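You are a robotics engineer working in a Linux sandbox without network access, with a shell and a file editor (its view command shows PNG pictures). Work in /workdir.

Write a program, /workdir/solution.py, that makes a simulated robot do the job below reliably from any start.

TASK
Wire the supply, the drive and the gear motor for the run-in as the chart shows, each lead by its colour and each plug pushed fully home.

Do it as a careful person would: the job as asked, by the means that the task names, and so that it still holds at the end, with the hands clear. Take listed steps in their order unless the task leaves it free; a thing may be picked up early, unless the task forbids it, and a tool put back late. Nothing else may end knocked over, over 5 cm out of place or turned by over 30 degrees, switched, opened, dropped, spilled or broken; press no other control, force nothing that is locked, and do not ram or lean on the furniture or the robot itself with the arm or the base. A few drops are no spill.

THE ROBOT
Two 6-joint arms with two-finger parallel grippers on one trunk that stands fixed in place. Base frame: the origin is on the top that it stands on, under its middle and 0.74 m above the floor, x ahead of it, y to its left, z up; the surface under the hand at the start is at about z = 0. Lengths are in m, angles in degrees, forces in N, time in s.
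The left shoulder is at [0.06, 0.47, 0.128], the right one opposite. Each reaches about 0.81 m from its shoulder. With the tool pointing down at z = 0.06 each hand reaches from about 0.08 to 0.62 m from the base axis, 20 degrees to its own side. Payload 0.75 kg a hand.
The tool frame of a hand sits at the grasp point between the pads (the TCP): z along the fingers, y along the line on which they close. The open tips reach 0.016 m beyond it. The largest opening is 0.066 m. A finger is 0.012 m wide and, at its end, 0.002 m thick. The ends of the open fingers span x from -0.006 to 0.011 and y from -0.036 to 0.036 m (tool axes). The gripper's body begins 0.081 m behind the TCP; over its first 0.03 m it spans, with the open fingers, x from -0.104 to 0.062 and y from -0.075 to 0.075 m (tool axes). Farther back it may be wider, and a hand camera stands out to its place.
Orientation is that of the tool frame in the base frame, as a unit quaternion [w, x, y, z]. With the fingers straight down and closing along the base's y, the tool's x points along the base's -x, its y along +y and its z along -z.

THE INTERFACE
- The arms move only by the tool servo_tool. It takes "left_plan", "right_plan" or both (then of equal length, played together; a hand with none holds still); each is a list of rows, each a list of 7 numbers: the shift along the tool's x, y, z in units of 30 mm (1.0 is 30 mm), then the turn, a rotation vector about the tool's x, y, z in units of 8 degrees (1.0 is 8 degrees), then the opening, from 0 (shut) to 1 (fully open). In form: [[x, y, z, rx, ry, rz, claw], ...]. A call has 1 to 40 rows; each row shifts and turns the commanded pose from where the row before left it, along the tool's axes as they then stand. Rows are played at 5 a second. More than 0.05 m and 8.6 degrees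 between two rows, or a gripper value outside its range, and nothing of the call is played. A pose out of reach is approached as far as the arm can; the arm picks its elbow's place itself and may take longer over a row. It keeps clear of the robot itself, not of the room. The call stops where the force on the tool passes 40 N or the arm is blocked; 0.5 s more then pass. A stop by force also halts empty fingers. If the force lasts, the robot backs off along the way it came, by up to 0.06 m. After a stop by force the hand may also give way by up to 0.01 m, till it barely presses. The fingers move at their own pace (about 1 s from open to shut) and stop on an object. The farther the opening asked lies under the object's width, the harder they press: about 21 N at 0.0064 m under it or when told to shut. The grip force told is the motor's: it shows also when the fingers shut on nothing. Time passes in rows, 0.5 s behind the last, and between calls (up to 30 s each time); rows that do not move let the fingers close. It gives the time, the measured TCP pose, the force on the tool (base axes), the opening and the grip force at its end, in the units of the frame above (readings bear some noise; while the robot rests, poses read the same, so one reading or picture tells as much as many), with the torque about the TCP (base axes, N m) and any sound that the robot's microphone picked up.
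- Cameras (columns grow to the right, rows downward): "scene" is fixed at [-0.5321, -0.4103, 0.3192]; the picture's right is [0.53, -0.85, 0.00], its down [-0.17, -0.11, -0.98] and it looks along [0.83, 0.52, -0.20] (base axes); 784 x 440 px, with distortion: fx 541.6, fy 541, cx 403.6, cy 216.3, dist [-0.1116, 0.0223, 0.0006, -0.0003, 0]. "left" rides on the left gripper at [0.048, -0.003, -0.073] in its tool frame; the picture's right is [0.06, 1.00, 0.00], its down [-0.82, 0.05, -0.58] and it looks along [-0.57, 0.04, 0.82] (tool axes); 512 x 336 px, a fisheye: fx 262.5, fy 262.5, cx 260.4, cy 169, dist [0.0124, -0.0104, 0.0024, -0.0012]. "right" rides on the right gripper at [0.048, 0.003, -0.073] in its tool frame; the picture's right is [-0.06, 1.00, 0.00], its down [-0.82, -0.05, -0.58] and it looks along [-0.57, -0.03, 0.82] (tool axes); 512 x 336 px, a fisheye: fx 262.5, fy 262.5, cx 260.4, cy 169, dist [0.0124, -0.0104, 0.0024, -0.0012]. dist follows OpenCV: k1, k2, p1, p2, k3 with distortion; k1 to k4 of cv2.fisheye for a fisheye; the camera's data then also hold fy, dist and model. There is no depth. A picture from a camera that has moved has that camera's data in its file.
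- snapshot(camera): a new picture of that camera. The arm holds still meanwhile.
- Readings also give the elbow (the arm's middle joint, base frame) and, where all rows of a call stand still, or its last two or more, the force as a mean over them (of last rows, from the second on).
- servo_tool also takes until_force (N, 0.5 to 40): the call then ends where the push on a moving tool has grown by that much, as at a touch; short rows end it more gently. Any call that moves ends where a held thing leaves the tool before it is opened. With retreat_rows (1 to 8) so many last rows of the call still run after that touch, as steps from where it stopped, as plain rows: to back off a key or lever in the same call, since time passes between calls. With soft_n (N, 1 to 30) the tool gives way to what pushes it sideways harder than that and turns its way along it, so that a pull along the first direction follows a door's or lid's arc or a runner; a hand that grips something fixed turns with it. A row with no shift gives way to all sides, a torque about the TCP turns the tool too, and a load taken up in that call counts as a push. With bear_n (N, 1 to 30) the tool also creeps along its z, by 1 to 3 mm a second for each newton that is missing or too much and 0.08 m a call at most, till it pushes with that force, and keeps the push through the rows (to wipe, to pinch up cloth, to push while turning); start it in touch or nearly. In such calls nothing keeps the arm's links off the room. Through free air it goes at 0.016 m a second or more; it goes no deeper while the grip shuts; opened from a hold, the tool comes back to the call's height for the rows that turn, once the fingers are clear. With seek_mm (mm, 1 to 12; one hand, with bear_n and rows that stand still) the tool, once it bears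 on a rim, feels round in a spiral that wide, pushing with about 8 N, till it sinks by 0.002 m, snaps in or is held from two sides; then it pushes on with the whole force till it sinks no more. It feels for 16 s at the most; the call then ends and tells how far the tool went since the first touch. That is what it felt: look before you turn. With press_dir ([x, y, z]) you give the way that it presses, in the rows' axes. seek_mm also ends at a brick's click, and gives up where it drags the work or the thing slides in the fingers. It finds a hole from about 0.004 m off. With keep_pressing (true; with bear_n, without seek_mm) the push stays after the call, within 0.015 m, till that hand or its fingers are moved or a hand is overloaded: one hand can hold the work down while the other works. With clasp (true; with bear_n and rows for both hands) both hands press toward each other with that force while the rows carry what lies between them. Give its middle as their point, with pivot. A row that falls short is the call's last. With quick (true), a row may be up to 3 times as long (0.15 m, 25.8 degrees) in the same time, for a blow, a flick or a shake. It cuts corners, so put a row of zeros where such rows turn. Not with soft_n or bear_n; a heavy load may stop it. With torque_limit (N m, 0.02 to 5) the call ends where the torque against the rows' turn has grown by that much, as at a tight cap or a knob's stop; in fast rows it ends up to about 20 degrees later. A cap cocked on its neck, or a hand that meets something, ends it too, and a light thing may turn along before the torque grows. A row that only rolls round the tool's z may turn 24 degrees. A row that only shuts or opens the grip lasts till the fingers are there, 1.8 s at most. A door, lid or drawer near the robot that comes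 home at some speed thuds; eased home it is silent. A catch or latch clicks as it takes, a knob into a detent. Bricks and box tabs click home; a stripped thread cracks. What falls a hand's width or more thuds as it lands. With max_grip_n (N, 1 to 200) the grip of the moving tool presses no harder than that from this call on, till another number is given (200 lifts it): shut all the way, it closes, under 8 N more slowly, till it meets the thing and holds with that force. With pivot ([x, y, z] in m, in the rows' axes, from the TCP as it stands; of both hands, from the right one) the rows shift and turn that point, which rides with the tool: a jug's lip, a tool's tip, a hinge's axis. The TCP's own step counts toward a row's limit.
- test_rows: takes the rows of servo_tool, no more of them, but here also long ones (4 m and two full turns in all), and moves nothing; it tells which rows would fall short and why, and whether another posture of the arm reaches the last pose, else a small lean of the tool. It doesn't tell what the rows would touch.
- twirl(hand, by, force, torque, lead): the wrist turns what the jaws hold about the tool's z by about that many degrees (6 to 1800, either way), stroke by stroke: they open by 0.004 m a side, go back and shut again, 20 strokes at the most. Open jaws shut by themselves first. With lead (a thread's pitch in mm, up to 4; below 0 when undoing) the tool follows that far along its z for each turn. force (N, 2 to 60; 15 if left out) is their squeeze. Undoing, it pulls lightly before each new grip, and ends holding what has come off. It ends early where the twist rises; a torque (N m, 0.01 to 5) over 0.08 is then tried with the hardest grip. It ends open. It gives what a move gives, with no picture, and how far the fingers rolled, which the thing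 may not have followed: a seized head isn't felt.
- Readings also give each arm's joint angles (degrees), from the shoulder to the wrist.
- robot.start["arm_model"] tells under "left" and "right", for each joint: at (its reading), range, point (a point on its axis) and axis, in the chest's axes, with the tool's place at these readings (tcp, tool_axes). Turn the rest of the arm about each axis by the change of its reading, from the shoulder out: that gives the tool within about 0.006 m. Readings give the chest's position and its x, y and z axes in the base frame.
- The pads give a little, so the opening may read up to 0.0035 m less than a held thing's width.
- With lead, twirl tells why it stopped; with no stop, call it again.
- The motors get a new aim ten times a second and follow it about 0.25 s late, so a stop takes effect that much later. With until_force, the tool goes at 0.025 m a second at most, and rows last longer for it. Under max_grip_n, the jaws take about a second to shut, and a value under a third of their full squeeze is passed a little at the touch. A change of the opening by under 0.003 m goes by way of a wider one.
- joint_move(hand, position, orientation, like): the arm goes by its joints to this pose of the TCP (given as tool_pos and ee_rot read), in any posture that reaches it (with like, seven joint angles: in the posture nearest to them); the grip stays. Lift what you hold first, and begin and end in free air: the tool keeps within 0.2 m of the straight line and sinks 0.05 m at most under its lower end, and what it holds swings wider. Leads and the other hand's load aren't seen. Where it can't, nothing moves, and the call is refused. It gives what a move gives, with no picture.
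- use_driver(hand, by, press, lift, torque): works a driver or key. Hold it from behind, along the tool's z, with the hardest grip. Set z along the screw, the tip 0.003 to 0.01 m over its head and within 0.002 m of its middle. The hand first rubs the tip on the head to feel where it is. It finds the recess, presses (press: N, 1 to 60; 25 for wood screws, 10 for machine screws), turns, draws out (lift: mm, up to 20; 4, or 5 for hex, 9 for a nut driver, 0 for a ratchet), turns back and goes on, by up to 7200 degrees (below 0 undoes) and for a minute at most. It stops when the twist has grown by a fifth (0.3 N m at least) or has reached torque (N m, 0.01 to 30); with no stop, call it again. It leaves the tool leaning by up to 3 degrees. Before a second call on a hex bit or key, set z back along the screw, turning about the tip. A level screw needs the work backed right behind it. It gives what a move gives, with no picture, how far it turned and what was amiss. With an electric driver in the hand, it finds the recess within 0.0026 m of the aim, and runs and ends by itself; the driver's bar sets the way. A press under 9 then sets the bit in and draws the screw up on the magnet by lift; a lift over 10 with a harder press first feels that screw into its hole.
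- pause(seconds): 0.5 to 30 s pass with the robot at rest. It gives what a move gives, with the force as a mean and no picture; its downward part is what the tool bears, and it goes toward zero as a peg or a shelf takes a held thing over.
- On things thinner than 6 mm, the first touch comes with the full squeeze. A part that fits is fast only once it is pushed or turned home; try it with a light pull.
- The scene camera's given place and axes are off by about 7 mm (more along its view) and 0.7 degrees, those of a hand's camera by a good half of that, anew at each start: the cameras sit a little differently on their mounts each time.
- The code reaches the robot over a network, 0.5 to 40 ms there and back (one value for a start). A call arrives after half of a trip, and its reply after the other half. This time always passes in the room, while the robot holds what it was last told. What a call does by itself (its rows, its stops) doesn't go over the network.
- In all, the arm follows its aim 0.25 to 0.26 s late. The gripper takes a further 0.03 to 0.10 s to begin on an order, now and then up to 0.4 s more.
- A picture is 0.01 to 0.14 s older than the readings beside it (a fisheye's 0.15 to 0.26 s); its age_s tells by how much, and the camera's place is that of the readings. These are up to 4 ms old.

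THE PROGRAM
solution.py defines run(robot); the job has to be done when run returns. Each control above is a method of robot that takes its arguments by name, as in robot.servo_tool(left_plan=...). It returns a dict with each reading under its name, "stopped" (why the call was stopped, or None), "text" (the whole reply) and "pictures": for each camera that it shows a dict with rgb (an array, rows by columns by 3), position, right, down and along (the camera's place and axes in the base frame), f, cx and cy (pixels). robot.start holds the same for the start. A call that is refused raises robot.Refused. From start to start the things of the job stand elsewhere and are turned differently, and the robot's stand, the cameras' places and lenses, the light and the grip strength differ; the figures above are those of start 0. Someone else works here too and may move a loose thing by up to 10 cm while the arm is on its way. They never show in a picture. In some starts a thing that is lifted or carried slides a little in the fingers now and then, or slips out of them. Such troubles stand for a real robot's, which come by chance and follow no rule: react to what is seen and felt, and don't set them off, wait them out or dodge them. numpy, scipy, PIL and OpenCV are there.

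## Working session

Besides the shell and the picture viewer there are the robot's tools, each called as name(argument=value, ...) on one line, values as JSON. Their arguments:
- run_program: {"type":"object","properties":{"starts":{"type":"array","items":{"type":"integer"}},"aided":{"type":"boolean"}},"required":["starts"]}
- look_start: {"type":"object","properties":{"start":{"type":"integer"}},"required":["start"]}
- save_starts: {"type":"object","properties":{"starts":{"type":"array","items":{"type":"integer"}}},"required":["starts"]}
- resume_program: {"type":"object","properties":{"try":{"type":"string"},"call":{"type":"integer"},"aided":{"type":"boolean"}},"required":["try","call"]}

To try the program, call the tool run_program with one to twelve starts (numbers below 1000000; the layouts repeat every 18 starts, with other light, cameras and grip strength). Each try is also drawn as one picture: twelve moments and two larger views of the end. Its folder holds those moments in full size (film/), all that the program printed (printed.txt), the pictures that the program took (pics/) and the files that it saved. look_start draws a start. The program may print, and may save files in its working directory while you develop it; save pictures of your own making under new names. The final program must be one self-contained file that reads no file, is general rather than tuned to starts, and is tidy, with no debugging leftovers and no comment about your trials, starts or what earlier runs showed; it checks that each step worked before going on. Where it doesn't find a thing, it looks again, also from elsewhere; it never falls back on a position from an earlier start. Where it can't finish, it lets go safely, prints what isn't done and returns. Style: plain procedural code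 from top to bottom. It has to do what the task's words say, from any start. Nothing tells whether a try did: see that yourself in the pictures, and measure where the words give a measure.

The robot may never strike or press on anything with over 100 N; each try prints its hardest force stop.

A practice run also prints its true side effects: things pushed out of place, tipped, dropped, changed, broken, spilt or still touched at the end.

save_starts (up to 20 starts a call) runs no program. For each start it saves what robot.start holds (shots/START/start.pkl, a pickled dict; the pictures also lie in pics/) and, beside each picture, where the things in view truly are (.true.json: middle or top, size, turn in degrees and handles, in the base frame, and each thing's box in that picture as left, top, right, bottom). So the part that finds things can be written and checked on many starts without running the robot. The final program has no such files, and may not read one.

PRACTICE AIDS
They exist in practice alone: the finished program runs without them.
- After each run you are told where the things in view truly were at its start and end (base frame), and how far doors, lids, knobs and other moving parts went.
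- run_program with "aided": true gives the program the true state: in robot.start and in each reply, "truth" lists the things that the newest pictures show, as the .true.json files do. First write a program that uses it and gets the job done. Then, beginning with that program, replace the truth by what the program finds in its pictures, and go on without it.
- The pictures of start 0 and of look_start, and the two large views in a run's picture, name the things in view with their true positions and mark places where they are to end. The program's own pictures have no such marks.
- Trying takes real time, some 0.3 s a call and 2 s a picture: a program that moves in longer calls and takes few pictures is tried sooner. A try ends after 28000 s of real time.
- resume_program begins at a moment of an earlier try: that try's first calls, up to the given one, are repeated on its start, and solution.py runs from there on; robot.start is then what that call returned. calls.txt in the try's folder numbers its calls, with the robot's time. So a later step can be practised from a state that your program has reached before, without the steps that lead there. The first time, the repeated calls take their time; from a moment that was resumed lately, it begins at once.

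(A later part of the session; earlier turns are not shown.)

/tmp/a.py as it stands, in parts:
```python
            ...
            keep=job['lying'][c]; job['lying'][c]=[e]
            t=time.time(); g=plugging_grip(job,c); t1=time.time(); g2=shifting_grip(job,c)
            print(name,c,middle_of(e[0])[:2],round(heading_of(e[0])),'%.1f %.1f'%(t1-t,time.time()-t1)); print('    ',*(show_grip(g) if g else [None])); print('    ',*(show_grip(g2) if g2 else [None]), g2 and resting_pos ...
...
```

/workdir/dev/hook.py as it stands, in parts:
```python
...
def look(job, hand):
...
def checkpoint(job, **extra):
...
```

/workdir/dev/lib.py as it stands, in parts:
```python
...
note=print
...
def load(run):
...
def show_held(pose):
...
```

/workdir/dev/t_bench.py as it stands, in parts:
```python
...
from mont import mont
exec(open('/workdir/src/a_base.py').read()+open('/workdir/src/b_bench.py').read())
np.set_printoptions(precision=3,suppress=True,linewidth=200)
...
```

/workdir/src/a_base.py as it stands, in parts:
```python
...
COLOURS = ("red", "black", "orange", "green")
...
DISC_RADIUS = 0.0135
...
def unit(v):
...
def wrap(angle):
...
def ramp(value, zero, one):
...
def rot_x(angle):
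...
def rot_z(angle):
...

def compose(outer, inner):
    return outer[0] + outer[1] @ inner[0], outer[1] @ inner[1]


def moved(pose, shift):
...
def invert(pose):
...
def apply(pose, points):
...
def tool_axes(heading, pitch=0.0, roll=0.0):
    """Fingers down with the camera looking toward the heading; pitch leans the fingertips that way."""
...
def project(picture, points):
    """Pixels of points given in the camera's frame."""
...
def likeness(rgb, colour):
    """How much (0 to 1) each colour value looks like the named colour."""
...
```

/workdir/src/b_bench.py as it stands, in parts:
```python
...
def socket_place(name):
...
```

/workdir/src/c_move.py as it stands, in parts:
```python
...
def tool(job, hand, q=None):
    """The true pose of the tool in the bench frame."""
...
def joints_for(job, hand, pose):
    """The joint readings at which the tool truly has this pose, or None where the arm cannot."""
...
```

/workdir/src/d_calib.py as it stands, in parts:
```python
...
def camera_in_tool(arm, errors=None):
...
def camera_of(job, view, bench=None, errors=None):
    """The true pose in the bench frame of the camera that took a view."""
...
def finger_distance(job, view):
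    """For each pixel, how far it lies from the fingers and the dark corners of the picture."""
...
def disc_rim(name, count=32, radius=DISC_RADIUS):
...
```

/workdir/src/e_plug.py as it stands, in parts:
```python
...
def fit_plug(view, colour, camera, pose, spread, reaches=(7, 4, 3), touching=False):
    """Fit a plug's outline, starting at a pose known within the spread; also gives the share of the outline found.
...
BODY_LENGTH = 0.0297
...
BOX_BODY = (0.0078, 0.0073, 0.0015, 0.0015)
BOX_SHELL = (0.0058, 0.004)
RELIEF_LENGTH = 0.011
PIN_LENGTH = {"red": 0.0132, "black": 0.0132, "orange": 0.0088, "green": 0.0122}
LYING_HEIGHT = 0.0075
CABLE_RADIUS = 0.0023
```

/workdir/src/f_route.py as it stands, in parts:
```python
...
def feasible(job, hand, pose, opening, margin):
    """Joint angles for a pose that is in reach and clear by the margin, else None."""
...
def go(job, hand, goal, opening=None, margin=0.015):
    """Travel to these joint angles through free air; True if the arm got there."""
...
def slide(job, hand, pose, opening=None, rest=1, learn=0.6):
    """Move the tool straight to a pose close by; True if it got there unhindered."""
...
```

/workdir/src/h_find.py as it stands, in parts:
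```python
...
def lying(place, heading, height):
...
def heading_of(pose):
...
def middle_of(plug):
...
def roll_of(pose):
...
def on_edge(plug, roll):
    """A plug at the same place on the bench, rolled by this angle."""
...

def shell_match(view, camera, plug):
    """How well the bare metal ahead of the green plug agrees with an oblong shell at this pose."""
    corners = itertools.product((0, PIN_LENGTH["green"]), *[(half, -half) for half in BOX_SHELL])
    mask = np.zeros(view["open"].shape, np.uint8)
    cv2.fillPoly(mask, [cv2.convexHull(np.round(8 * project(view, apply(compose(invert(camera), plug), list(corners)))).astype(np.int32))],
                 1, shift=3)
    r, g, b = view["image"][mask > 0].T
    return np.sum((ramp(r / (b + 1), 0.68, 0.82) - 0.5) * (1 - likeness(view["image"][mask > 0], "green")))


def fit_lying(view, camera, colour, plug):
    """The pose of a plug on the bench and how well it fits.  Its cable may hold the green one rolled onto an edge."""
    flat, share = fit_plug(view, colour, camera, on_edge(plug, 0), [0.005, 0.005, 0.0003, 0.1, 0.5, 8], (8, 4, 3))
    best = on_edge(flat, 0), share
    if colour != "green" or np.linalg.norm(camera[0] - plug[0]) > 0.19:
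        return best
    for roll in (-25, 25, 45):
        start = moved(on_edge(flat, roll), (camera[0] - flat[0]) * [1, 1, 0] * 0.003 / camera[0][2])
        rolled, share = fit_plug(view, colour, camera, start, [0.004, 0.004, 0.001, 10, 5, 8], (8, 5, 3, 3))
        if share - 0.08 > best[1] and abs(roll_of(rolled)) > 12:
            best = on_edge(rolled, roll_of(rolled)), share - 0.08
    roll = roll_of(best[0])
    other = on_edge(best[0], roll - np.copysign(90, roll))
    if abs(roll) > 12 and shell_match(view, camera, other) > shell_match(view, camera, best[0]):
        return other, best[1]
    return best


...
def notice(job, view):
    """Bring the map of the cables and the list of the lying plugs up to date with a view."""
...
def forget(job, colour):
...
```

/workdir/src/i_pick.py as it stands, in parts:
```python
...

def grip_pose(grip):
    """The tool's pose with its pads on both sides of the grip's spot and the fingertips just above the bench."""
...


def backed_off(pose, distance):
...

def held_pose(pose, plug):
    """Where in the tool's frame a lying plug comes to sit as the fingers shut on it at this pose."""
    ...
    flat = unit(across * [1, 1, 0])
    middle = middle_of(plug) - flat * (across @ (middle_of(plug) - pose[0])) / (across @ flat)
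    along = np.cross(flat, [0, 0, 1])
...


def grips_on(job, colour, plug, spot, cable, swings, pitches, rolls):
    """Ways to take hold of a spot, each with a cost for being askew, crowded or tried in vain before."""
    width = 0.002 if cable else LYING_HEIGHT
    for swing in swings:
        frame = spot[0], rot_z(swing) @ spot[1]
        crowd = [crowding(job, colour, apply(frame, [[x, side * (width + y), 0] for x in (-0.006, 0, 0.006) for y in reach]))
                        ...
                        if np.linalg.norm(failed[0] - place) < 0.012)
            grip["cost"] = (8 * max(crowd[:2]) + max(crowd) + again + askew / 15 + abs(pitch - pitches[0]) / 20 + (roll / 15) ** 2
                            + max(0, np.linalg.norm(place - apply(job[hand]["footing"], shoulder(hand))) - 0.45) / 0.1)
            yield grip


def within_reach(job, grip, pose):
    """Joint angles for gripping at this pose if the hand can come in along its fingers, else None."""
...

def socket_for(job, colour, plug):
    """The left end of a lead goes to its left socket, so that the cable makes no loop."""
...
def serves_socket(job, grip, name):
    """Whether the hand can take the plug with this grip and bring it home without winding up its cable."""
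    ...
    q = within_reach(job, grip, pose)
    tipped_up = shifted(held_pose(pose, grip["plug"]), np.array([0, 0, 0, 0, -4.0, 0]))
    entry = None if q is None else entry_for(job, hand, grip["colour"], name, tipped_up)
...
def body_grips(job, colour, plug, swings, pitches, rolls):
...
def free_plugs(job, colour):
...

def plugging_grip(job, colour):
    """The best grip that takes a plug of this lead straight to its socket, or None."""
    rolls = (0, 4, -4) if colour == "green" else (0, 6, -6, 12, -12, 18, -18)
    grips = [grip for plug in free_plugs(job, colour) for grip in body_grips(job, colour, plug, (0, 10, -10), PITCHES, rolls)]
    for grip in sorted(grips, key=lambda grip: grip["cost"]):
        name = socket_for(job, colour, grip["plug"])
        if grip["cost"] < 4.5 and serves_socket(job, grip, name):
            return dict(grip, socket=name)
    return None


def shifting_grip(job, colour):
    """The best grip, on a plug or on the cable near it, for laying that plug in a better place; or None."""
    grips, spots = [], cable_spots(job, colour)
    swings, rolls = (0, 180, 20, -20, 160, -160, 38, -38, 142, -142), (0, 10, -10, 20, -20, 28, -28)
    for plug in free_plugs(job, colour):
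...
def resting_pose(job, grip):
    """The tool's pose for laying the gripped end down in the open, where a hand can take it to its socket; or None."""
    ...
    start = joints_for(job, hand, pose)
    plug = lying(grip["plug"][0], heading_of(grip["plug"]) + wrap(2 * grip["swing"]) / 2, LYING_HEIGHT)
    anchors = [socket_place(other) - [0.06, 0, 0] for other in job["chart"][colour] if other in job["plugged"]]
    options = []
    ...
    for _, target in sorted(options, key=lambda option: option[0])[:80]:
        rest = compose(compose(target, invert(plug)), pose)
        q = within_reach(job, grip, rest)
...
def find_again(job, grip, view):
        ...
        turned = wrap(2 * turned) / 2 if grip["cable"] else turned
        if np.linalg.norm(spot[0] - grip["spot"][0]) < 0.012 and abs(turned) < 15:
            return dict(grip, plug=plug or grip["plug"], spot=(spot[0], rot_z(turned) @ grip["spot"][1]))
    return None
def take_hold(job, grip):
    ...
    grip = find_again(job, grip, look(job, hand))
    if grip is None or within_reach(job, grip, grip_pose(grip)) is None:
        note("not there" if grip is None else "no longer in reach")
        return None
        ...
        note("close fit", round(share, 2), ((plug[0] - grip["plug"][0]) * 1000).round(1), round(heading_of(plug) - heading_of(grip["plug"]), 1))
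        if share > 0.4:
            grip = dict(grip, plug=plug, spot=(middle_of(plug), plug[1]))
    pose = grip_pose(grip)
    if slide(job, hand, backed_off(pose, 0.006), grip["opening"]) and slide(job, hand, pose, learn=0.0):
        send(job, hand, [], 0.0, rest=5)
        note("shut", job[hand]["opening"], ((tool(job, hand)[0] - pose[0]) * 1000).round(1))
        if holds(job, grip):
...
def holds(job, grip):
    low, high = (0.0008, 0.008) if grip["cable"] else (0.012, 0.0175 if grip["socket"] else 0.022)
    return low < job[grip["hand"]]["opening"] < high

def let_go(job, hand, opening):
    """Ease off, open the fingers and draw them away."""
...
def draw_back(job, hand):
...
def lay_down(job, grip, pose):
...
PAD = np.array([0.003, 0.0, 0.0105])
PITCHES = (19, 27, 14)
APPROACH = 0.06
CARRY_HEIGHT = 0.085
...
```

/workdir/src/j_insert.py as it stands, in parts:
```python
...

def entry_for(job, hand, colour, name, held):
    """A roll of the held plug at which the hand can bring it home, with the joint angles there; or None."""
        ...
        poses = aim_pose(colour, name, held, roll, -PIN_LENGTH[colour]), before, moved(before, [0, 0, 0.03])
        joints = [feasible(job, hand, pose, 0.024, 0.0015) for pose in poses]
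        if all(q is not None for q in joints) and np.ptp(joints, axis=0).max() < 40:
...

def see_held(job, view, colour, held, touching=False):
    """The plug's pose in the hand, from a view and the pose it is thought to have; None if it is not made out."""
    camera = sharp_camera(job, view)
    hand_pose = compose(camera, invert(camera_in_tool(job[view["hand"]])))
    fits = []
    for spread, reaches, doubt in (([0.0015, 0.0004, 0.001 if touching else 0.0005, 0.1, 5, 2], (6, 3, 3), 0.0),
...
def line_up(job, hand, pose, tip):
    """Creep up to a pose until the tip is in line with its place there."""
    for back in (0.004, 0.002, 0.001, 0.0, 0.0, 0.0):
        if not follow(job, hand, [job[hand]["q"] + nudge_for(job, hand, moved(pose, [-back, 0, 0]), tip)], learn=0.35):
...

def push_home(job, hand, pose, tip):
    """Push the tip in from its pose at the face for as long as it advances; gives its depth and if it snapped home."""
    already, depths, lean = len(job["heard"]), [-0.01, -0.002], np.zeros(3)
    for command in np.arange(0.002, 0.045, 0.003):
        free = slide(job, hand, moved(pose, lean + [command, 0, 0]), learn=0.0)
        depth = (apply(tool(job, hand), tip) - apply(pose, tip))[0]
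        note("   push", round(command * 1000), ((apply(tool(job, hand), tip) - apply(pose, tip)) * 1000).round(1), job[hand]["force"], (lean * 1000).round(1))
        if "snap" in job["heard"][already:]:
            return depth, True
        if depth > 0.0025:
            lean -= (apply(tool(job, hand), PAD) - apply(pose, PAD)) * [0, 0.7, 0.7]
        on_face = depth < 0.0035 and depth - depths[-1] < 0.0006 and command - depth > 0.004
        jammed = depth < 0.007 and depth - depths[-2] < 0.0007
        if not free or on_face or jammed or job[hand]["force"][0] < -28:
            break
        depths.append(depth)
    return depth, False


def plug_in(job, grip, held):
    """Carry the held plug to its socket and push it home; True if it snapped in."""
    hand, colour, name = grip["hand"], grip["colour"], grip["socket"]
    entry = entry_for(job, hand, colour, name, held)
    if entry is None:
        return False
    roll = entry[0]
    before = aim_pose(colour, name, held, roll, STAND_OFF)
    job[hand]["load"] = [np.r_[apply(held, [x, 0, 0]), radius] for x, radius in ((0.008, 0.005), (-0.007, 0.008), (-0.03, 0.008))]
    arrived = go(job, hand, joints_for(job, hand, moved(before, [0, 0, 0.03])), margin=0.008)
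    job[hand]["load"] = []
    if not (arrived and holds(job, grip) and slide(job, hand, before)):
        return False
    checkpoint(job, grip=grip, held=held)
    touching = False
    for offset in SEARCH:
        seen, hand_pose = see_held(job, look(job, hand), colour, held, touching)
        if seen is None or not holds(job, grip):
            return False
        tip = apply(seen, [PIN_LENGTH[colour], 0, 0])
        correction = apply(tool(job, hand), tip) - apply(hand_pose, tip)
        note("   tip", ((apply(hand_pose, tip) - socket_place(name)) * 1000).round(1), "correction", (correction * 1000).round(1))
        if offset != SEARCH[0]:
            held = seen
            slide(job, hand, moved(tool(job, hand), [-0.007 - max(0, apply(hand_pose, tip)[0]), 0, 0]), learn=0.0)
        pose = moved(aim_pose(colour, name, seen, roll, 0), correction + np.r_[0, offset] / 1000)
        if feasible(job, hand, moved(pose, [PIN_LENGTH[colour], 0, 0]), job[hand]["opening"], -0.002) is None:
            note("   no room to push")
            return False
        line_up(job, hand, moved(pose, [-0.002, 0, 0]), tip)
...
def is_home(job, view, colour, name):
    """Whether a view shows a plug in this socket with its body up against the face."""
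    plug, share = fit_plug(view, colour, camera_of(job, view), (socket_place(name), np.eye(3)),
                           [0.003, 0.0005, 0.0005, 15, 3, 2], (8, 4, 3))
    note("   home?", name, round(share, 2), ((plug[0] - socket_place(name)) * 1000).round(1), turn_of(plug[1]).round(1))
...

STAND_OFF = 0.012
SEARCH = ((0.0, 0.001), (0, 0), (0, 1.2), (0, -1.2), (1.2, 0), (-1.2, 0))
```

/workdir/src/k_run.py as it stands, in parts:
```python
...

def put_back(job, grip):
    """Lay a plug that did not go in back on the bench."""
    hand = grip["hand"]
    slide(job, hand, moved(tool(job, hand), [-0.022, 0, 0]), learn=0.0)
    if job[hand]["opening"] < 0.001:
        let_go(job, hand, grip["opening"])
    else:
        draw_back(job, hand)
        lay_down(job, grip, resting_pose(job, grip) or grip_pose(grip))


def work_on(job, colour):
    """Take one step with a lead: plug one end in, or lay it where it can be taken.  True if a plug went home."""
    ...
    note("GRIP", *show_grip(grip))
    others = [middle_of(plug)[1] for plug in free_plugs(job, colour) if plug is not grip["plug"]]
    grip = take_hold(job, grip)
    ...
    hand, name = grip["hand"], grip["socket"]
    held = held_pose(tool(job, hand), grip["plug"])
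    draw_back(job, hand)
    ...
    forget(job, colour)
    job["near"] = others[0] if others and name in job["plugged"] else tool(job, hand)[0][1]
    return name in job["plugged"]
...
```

View /workdir/v/h.png

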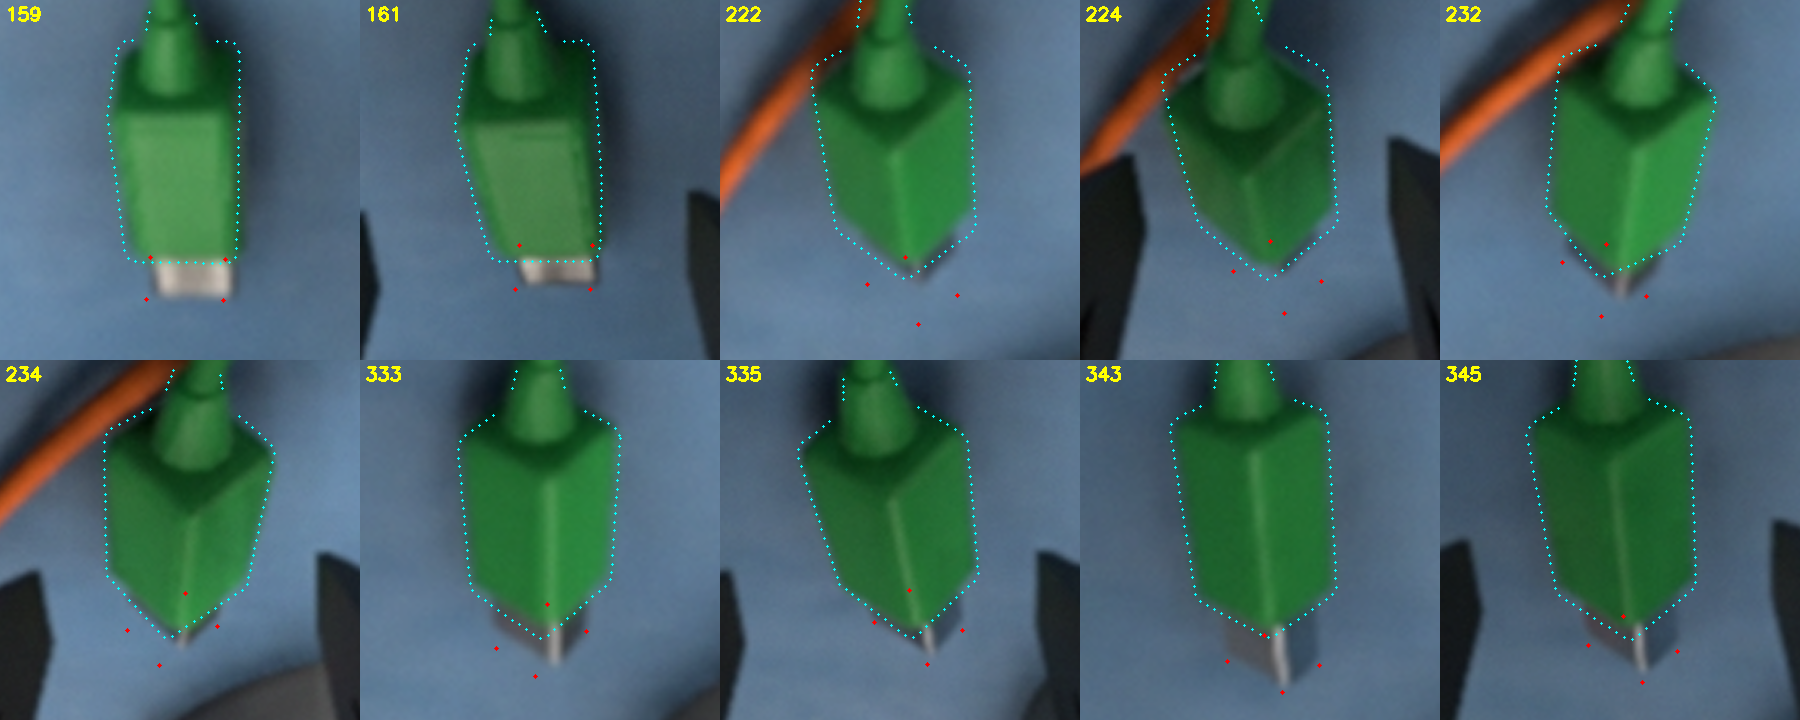

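```bash
cd /workdir; export OMP_NUM_THREADS=1 OPENBLAS_NUM_THREADS=1; cat > /tmp/b.py <<'E'
import sys; sys.path.insert(0,'/workdir/dev')
from lib import *
job,V,C=load('020_start0')
def match(view,camera,plug,shell):
    corners = itertools.product((0, 0.012), *[(half, -half) for half in shell])
    mask = np.zeros(view["open"].shape, np.uint8)
    cv2.fillPoly(mask, [cv2.convexHull(np.round(8 * project(view, apply(compose(invert(camera), plug), list(corners)))).astype(np.int32))],1, shift=3)
    ratio=view['image'][...,0]/(view['image'][...,2]+1); green=likeness(view['image'],'green')
    ring=(cv2.dilate(mask,np.ones((25,25)))>0)&(green<0.1)
    return np.sum(((ramp(ratio-np.median(ratio[ring]),0.04,0.14)-0.5)*(1-green))[mask>0])
for v in V:
    if v['n'] in (159,161,203,220,222,224,232,234,333,335,343,345):
        j=v['job']; j['map']={}; j['lying']={}; j['plugged']=[]
        for c in COLOURS: forget(j,c)
        v['open']=finger_distance(j,v); notice(j,v); cam=camera_of(j,v)
        p,s=j['lying']['green'][0]
        p,s=fit_plug(v,'green',cam,on_edge(p,45 if v['n']>210 else 0),[0.004, 0.004, 0.001, 10, 5, 8], (8, 5, 3, 3))
        print(v['n'],round(roll_of(p)),round(s,2),[[round(match(v,cam,compose(p,(np.zeros(3),rot_x(d))),sh)) for d in (0,90)] for sh in ((0.0058,0.004),(0.0055,0.0035),(0.006,0.003))])
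E
python3 /tmp/b.py
```

```text
159 3 0.96 [[89, 67], [80, 61], [82, 52]]
161 -2 0.87 [[94, 62], [82, 62], [74, 53]]
203 3 0.91 [[60, 50], [52, 46], [56, 41]]
220 45 0.96 [[50, 49], [58, 53], [57, 54]]
222 46 0.99 [[-48, -49], [-37, -42], [-34, -42]]
224 43 0.94 [[-44, -46], [-31, -33], [-32, -34]]
232 62 0.84 [[-47, -50], [-28, -34], [-34, -36]]
234 55 0.87 [[-60, -70], [-41, -51], [-35, -54]]
333 43 0.97 [[55, 46], [63, 46], [61, 42]]
335 46 0.89 [[-62, -71], [-33, -43], [-29, -46]]
343 42 1.0 [[30, 22], [42, 33], [39, 30]]
345 43 1.0 [[19, 2], [26, 22], [18, 20]]
```

```bash
cd /workdir; export OMP_NUM_THREADS=1 OPENBLAS_NUM_THREADS=1; cat > dev/sub.py <<'E'
def sub(f,*pairs):
    f='/workdir/'+f; s=open(f).read()
    for a,b in zip(pairs[::2],pairs[1::2]):
        assert a in s,(f,a)
        s=s.replace(a,b)
    open(f,'w').write(s)
def put(f,name,text):
    """replace the top-level function name by text"""
    import re
    f='/workdir/'+f; s=open(f).read()
    a=s.index('def %s('%name); m=re.search(r'\n\n\n(?=\S)',s[a:]); b=a+m.start() if m else len(s.rstrip('\n'))
    text=text.strip('\n')
    s=s[:a]+text+s[b:] if text else s[:a]+s[b+3:]
    open(f,'w').write(s)
E
python3 - <<'E'
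import sys; sys.path.insert(0,'/workdir/dev')
from sub import *
sub('src/e_plug.py','BOX_SHELL = (0.0058, 0.004)','BOX_SHELL = (0.0055, 0.0035)')
sub('src/a_base.py','''def compose(outer, inner):''','''def rolled(pose, angle):
    return pose[0], pose[1] @ rot_x(angle)


def compose(outer, inner):''')
put('src/h_find.py','shell_match','''
def shell_match(view, camera, plug):
    """How well the bare metal ahead of the green plug agrees with an oblong shell at this pose."""
    corners = list(itertools.product((0, PIN_LENGTH["green"]), *[(half, -half) for half in BOX_SHELL]))
    pixels = np.round(8 * project(view, apply(compose(invert(camera), plug), corners))).astype(np.int32)
    mask = cv2.fillPoly(np.zeros(view["open"].shape, np.uint8), [cv2.convexHull(pixels)], 1, shift=3)
    warmth, green = view["image"][..., 0] / (view["image"][..., 2] + 1), likeness(view["image"], "green")
    around = warmth[(cv2.dilate(mask, np.ones((25, 25))) > 0) & (green < 0.1)]
    return np.sum((ramp(warmth - np.median(around), 0.04, 0.14) - 0.5) * (1 - green) * mask) if len(around) else 0.0
''')
put('src/h_find.py','fit_lying','''
def fit_lying(view, camera, colour, plug):
    """The pose of a plug on the bench and how well it fits.  Its cable may hold the green one rolled onto an edge."""
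    flat, share = fit_plug(view, colour, camera, on_edge(plug, 0), [0.005, 0.005, 0.0003, 0.1, 0.5, 8], (8, 4, 3))
    fits = [(on_edge(flat, 0), share)]
    if colour == "green" and np.linalg.norm(camera[0] - plug[0]) < 0.19:
        for roll in (0, -25, 25, 45):
            start = moved(on_edge(flat, roll), (camera[0] - flat[0]) * [1, 1, 0] * 0.00006 * abs(roll) / camera[0][2])
            pose, share = fit_plug(view, colour, camera, start, [0.004, 0.004, 0.001, 10, 5, 8], (8, 5, 3, 3))
            other = rolled(pose, -np.copysign(90, roll_of(pose)))
            doubt = 4 * (abs(roll_of(pose)) < 20)
            pose = other if shell_match(view, camera, other) > shell_match(view, camera, pose) + doubt else pose
            fits.append((on_edge(pose, roll_of(pose) * (abs(roll_of(pose)) > 12)), share - 0.05))
    return max(fits, key=lambda fit: fit[1])
''')
put('src/i_pick.py','grip_pose','''
def on_bench(pose, cable):
    """The pose, raised or lowered so that the fingertips stand just above the bench as they hold."""
    width, gap = (2 * CABLE_RADIUS, -0.0005) if cable else (0.018, 0.001)
    lowest = min(apply(pose, FINGERTIPS + [0, side * width / 2, 0])[:, 2].min() for side in (1, -1))
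    up = [0, 0, 1] - pose[1][:, 1] * pose[1][2, 1]
    return moved(pose, up / up[2] * (gap - lowest))


def grip_pose(grip):
    """The tool's pose with its pads on both sides of the grip's spot."""
    axes = grip["spot"][1] @ rot_z(grip["swing"]) @ rot_x(grip["roll"]) @ tool_axes(0, grip["pitch"])
    return on_bench((grip["spot"][0] - axes @ PAD, axes), grip["cable"])
''')
put('src/i_pick.py','held_pose','''
def held_pose(pose, grip, opening=None):
    """Where in the tool's frame a lying plug comes to sit as the fingers shut on it at this pose.

    The square plug may stay caught by its edges, as the opening then tells.
    """
    plug, across = grip["plug"], pose[1][:, 1]
    flat = unit(across * [1, 1, 0])
    middle = middle_of(plug) - flat * (across @ (middle_of(plug) - pose[0])) / (across @ flat)
    along = np.cross(flat, [0, 0, 1])
    held = middle + along * BODY_LENGTH / 2, np.c_[along, across, np.cross(along, across)]
    if grip["colour"] == "green":
        askew = roll_of(plug) - roll_of(held)
        held = rolled(held, askew if opening is None else np.copysign(np.interp(opening, *EDGE_GRIPS), askew))
    return compose(invert(pose), held)
''')
sub('src/i_pick.py','frame = spot[0], rot_z(swing) @ spot[1]','frame = spot[0], rot_z(heading_of(spot) + swing)',
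 'abs(pitch - pitches[0]) / 20 + (roll / 15) ** 2\n','abs(pitch - pitches[0]) / 20 + (roll / 15) ** 2\n                            + (colour == "green") * (2.0 if cable else abs(roll) / 15)\n',
 'held_pose(pose, grip["plug"]), np.array([0, 0, 0, 0, -4.0, 0]))','held_pose(pose, grip), np.array([0, 0, 0, 0, -2.0, 0]))',
 'PITCHES = (19, 27, 14)','PITCHES = (19, 27, 14)\nEDGE_GRIPS = ((0.0153, 0.0162, 0.0173, 0.0191, 0.0203, 0.0208), (0, 5, 10, 20, 30, 40))',
 '''        if np.linalg.norm(spot[0] - grip["spot"][0]) < 0.012 and abs(turned) < 15:
            return dict(grip, plug=plug or grip["plug"], spot=(spot[0], rot_z(turned) @ grip["spot"][1]))''',
 '''        if np.linalg.norm(spot[0] - grip["spot"][0]) < 0.012 and max(abs(turned), abs(roll_of(spot) - roll_of(grip["spot"]))) < 15:
            return dict(grip, plug=plug or grip["plug"], spot=(spot[0], rot_z(turned) @ grip["spot"][1]))''',
 'within_reach(job, grip, grip_pose(grip)) is None:\n        note("not','within_reach(job, grip, grip_pose(grip), 0.001) is None:\n        note("not',
 '''        if share > 0.4:
            grip = dict(grip, plug=plug, spot=(middle_of(plug), plug[1]))''','''        if share > 0.4:
            plug = on_edge(plug, roll_of(grip["plug"]))
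            grip = dict(grip, plug=plug, spot=(middle_of(plug), plug[1]))''',
 '''    low, high = (0.0008, 0.008) if grip["cable"] else (0.012, 0.0175 if grip["socket"] else 0.022)
''','''    squarely = grip["socket"] and not (grip["colour"] == "green" and abs(grip["roll"]) > 5)
    low, high = (0.0008, 0.008) if grip["cable"] else (0.012, 0.0175 if squarely else 0.022)
''',
 '''    plug = lying(grip["plug"][0], heading_of(grip["plug"]) + wrap(2 * grip["swing"]) / 2, LYING_HEIGHT)
''','''    plug = grip["plug"][0], rot_z(wrap(2 * grip["swing"]) / 2) @ grip["plug"][1]
    plug = on_edge(plug, 0) if grip["cable"] else plug
''','rest = compose(compose(target, invert(plug)), pose)','rest = on_bench(compose(compose(target, invert(plug)), pose), grip["cable"])',
 '''    middle = middle_of(plug) - flat''','''    middle = middle_of(plug) - flat''',
 '''width = 0.002 if cable else LYING_HEIGHT
''','''width = 0.002 if cable else plug[0][2]
''')
put('src/i_pick.py','within_reach','''
def within_reach(job, grip, pose, margin=0.004):
    """Joint angles for gripping at this pose if the hand can come in along its fingers, else None."""
    q = feasible(job, grip["hand"], pose, grip["opening"], margin)
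    above = None if q is None else feasible(job, grip["hand"], backed_off(pose, APPROACH), grip["opening"], 2 * margin)
    return q if above is not None and abs(above - q).max() < 60 else None
''')
put('src/i_pick.py','plugging_grip','''
def plugging_grip(job, colour):
    """The best grip that takes a plug of this lead straight to its socket, or None.

    An end that can go in without dragging the other one along is taken first.
    """
    grips, plugs = [], free_plugs(job, colour)
    for plug in plugs:
        name = socket_for(job, colour, plug)
        drag = sum(max(0, np.linalg.norm(other[0] - socket_place(name)) - 0.32) for other in plugs if other is not plug)
        grips += [(grip["cost"] + drag / 0.05, dict(grip, socket=name)) for grip in
                  body_grips(job, colour, plug, (0, 10, -10), PITCHES, (0, 5, -5, 11, -11, 18, -18)) if grip["cost"] < 4.5]
    grips.sort(key=lambda pair: pair[0])
    return next((grip for _, grip in grips if serves_socket(job, grip, grip["socket"])), None)
''')
put('src/j_insert.py','see_held','''
def beside_disc(view, camera, name):
    """The view without the socket's disc, against which a plug of the same colour has no outline."""
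    rim = project(view, apply(invert(camera), disc_rim(name, radius=DISC_RADIUS + 0.0015)))
    return dict(view, open=cv2.fillPoly(view["open"].copy(), [np.round(rim).astype(np.int32)], 0))


def see_held(job, grip, held, touching):
    """The plug's pose in the hand, if it is made out, and how far the tip's true place is off the arm's reading.

    The plug is taken to sit as before unless it fits clearly better tilted, or slid away.
    """
    hand, colour = grip["hand"], grip["colour"]
    view = look(job, hand)
    camera = sharp_camera(job, view)
    view = beside_disc(view, camera, grip["socket"])
    true_tool = compose(camera, invert(camera_in_tool(job[hand])))
    fits, rise, roll = [], 0.0012 if touching else 0.0004, 2.0 if colour == "green" else 0.1
    for doubt, spread, reaches in ((0.0, [0.002, 0.0004, rise, roll, 0.4, 1], (6, 3, 3)),
                                   (0.1, [0.002, 0.0004, rise, roll, 5, 1], (7, 4, 3)),
                                   (0.2, [0.005, 0.0005, 0.002, 3 * roll, 12, 3], (14, 8, 4, 3))):
        plug, share = fit_plug(view, colour, camera, compose(true_tool, held), spread, reaches, touching)
        fits.append((share - doubt, compose(invert(true_tool), plug)))
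        note("   held", round(share, 2), *show_held(fits[-1][1]))
        if share > 0.85:
            break
    share, held = max(fits, key=lambda fit: fit[0])
    tip = apply(held, [PIN_LENGTH[colour], 0, 0])
    note("   tip", ((apply(true_tool, tip) - socket_place(grip["socket"])) * 1000).round(1), "off", ((apply(tool(job, hand), tip) - apply(true_tool, tip)) * 1000).round(1))
    return (held if share > 0.25 and holds(job, grip) else None), apply(tool(job, hand), tip) - apply(true_tool, tip)
''')
put('src/j_insert.py','push_home','''
def push_home(job, hand, pose, tip):
    """Push the tip in from its pose at the face for as long as it advances; gives its depth and if it snapped home."""
    already, depths, lean, command = len(job["heard"]), [-0.01, -0.002], np.zeros(3), 0.002
    while command < 0.045:
        free = slide(job, hand, moved(pose, lean + [command, 0, 0]), learn=0.0)
        depth = (apply(tool(job, hand), tip) - apply(pose, tip))[0]
        note("   push", round(command * 1000), ((apply(tool(job, hand), tip) - apply(pose, tip)) * 1000).round(1), job[hand]["force"], (lean * 1000).round(1))
        if "snap" in job["heard"][already:]:
            if free:
                slide(job, hand, moved(pose, lean / 2 + [max(command + 0.003, depth + SEATING_LEAD), 0, 0]), learn=0.0)
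                note("   seat", ((apply(tool(job, hand), tip) - apply(pose, tip)) * 1000).round(1), job[hand]["force"])
            return depth, True
        on_face = depth < 0.0035 and depth - depths[-1] < 0.0006 and command - depth > 0.004
        jammed = depth < 0.007 and depth - depths[-2] < 0.0007
        if not free or on_face or jammed or job[hand]["force"][0] < -28:
            break
        if depth > 0.0025:
            lean -= (apply(tool(job, hand), PAD) - apply(pose, PAD)) * [0, 0.7, 0.7]
        depths.append(depth)
        command += 0.004 if depth > 0.0035 else 0.003
    return depth, False
''')
put('src/j_insert.py','plug_in','''
def plug_in(job, grip, held):
    """Carry the held plug to its socket and push it home; True if it snapped in."""
    hand, colour, name = grip["hand"], grip["colour"], grip["socket"]
    entry = entry_for(job, hand, colour, name, held)
    if entry is None:
        return False
    roll = entry[0]
    job[hand]["load"] = [np.r_[apply(held, [x, 0, 0]), radius] for x, radius in ((0.008, 0.005), (-0.007, 0.008), (-0.03, 0.008))]
    arrived = go(job, hand, joints_for(job, hand, moved(aim_pose(colour, name, held, roll, STAND_OFF), [0, 0, 0.03])), margin=0.008)
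    job[hand]["load"] = []
    checkpoint(job, grip=grip, held=held)
    for offset in SEARCH if arrived else ():
        if not (holds(job, grip) and slide(job, hand, aim_pose(colour, name, held, roll, STAND_OFF))):
            break
        held, off = see_held(job, grip, held, False)
        if held is None or entry_for(job, hand, colour, name, held, -0.002) is None:
            note("   lost, or no room to push")
            break
        tip = apply(held, [PIN_LENGTH[colour], 0, 0])
        pose = moved(aim_pose(colour, name, held, roll, 0), off + np.r_[0, offset])
        slide(job, hand, moved(pose, [-0.009, 0, 0]))
        line_up(job, hand, moved(pose, [-0.002, 0, 0]), tip)
        depth, snapped = push_home(job, hand, pose, tip)
        if snapped:
            return True
        held = see_held(job, grip, held, depth < 0.003)[0] or held
    return False
''')
sub('src/j_insert.py','def entry_for(job, hand, colour, name, held):','def entry_for(job, hand, colour, name, held, margin=0.0015):','pose, 0.024, 0.0015)','pose, 0.024, margin)',
 'STAND_OFF = 0.012','STAND_OFF = 0.028\nSEATING_LEAD = 0.015',
 'SEARCH = ((0.0, 0.001), (0, 0), (0, 1.2), (0, -1.2), (1.2, 0), (-1.2, 0))','SEARCH = 0.0013 * np.array([(0, 0), (0, 0), (0, 1), (0, -1), (1, 0), (-1, 0)])',
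 'for back in (0.004, 0.002, 0.001, 0.0, 0.0, 0.0):','for back in (0.003, 0.001, 0.0, 0.0, 0.0):',
 '''    plug, share = fit_plug(view, colour, camera_of(job, view), (socket_place(name), np.eye(3)),
                           [0.003, 0.0005, 0.0005, 15, 3, 2], (8, 4, 3))''','''    camera = sharp_camera(job, view)
    plug, share = fit_plug(beside_disc(view, camera, name), colour, camera, (socket_place(name), np.eye(3)),
                           [0.003, 0.0005, 0.0002, 3, 1, 2], (7, 4, 3))''')
put('src/k_run.py','put_back','''
def put_back(job, grip):
    """Lay a plug that did not go in back on the bench."""
    hand = grip["hand"]
    place, axes = tool(job, hand)
    slide(job, hand, (np.r_[min(place[0], -0.055), place[1:]], axes), learn=0.0)
    if job[hand]["opening"] < 0.001:
        let_go(job, hand, grip["opening"])
    else:
        draw_back(job, hand)
        lay_down(job, grip, resting_pose(job, grip) or grip_pose(grip))
''')
sub('src/k_run.py','held_pose(tool(job, hand), grip["plug"])','held_pose(tool(job, hand), grip, job[hand]["opening"])',
 'others = [middle_of(plug)[1] for','others = [middle_of(plug) for','tool(job, hand)[0][1]','tool(job, hand)[0]')
E
dev/build.sh; sed -i 's/keep=job\[.lying.\]\[c\]; job\[.lying.\]\[c\]=\[e\]/keep=job["lying"][c]/; s/g2=shifting_grip(job,c)/g2=None if g else shifting_grip(job,c)/; s/for e in list(job\[.lying.\]\[c\]):/for e in job["lying"][c][:1]:/' /tmp/a.py; timeout 300 python3 -u /tmp/a.py | grep swing | cut -c1-150
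```

```text
1597 solution.py
     right red + body [-0.122 -0.025] -94 swing/pitch/roll 0 19 -5 open 0.031 cost 0.4
     right black - body [-0.052 -0.138] -85 swing/pitch/roll 0 19 11 open 0.031 cost 0.5
     left orange MOTOR body [-0.153  0.154] 104 swing/pitch/roll -10 19 11 open 0.034 cost 1.7
     right green ENCODER body [-0.188  0.118] 101 swing/pitch/roll 0 19 0 open 0.031 cost 1.5
     right red + body [-0.119 -0.009] -93 swing/pitch/roll 0 19 0 open 0.031 cost 0.0
     right black - body [-0.057 -0.1  ] -95 swing/pitch/roll 10 19 11 open 0.034 cost 1.2
     right orange motor POWER body [-0.109 -0.29 ] -100 swing/pitch/roll 0 27 0 open 0.031 cost 0.8
     right green ENCODER body [-0.179  0.151] 94 swing/pitch/roll 0 19 5 open 0.031 cost 1.6
     left red 24 V body [-0.096  0.314] 83 swing/pitch/roll 0 19 0 open 0.031 cost 0.1
     right black - body [-0.041 -0.19 ] -88 swing/pitch/roll 10 19 11 open 0.034 cost 1.2
     left orange MOTOR body [-0.026  0.195] 53 swing/pitch/roll 0 27 -11 open 0.031 cost 1.5
     right green ENCODER body [-0.192  0.211] 98 swing/pitch/roll 0 19 0 open 0.031 cost 1.8
```

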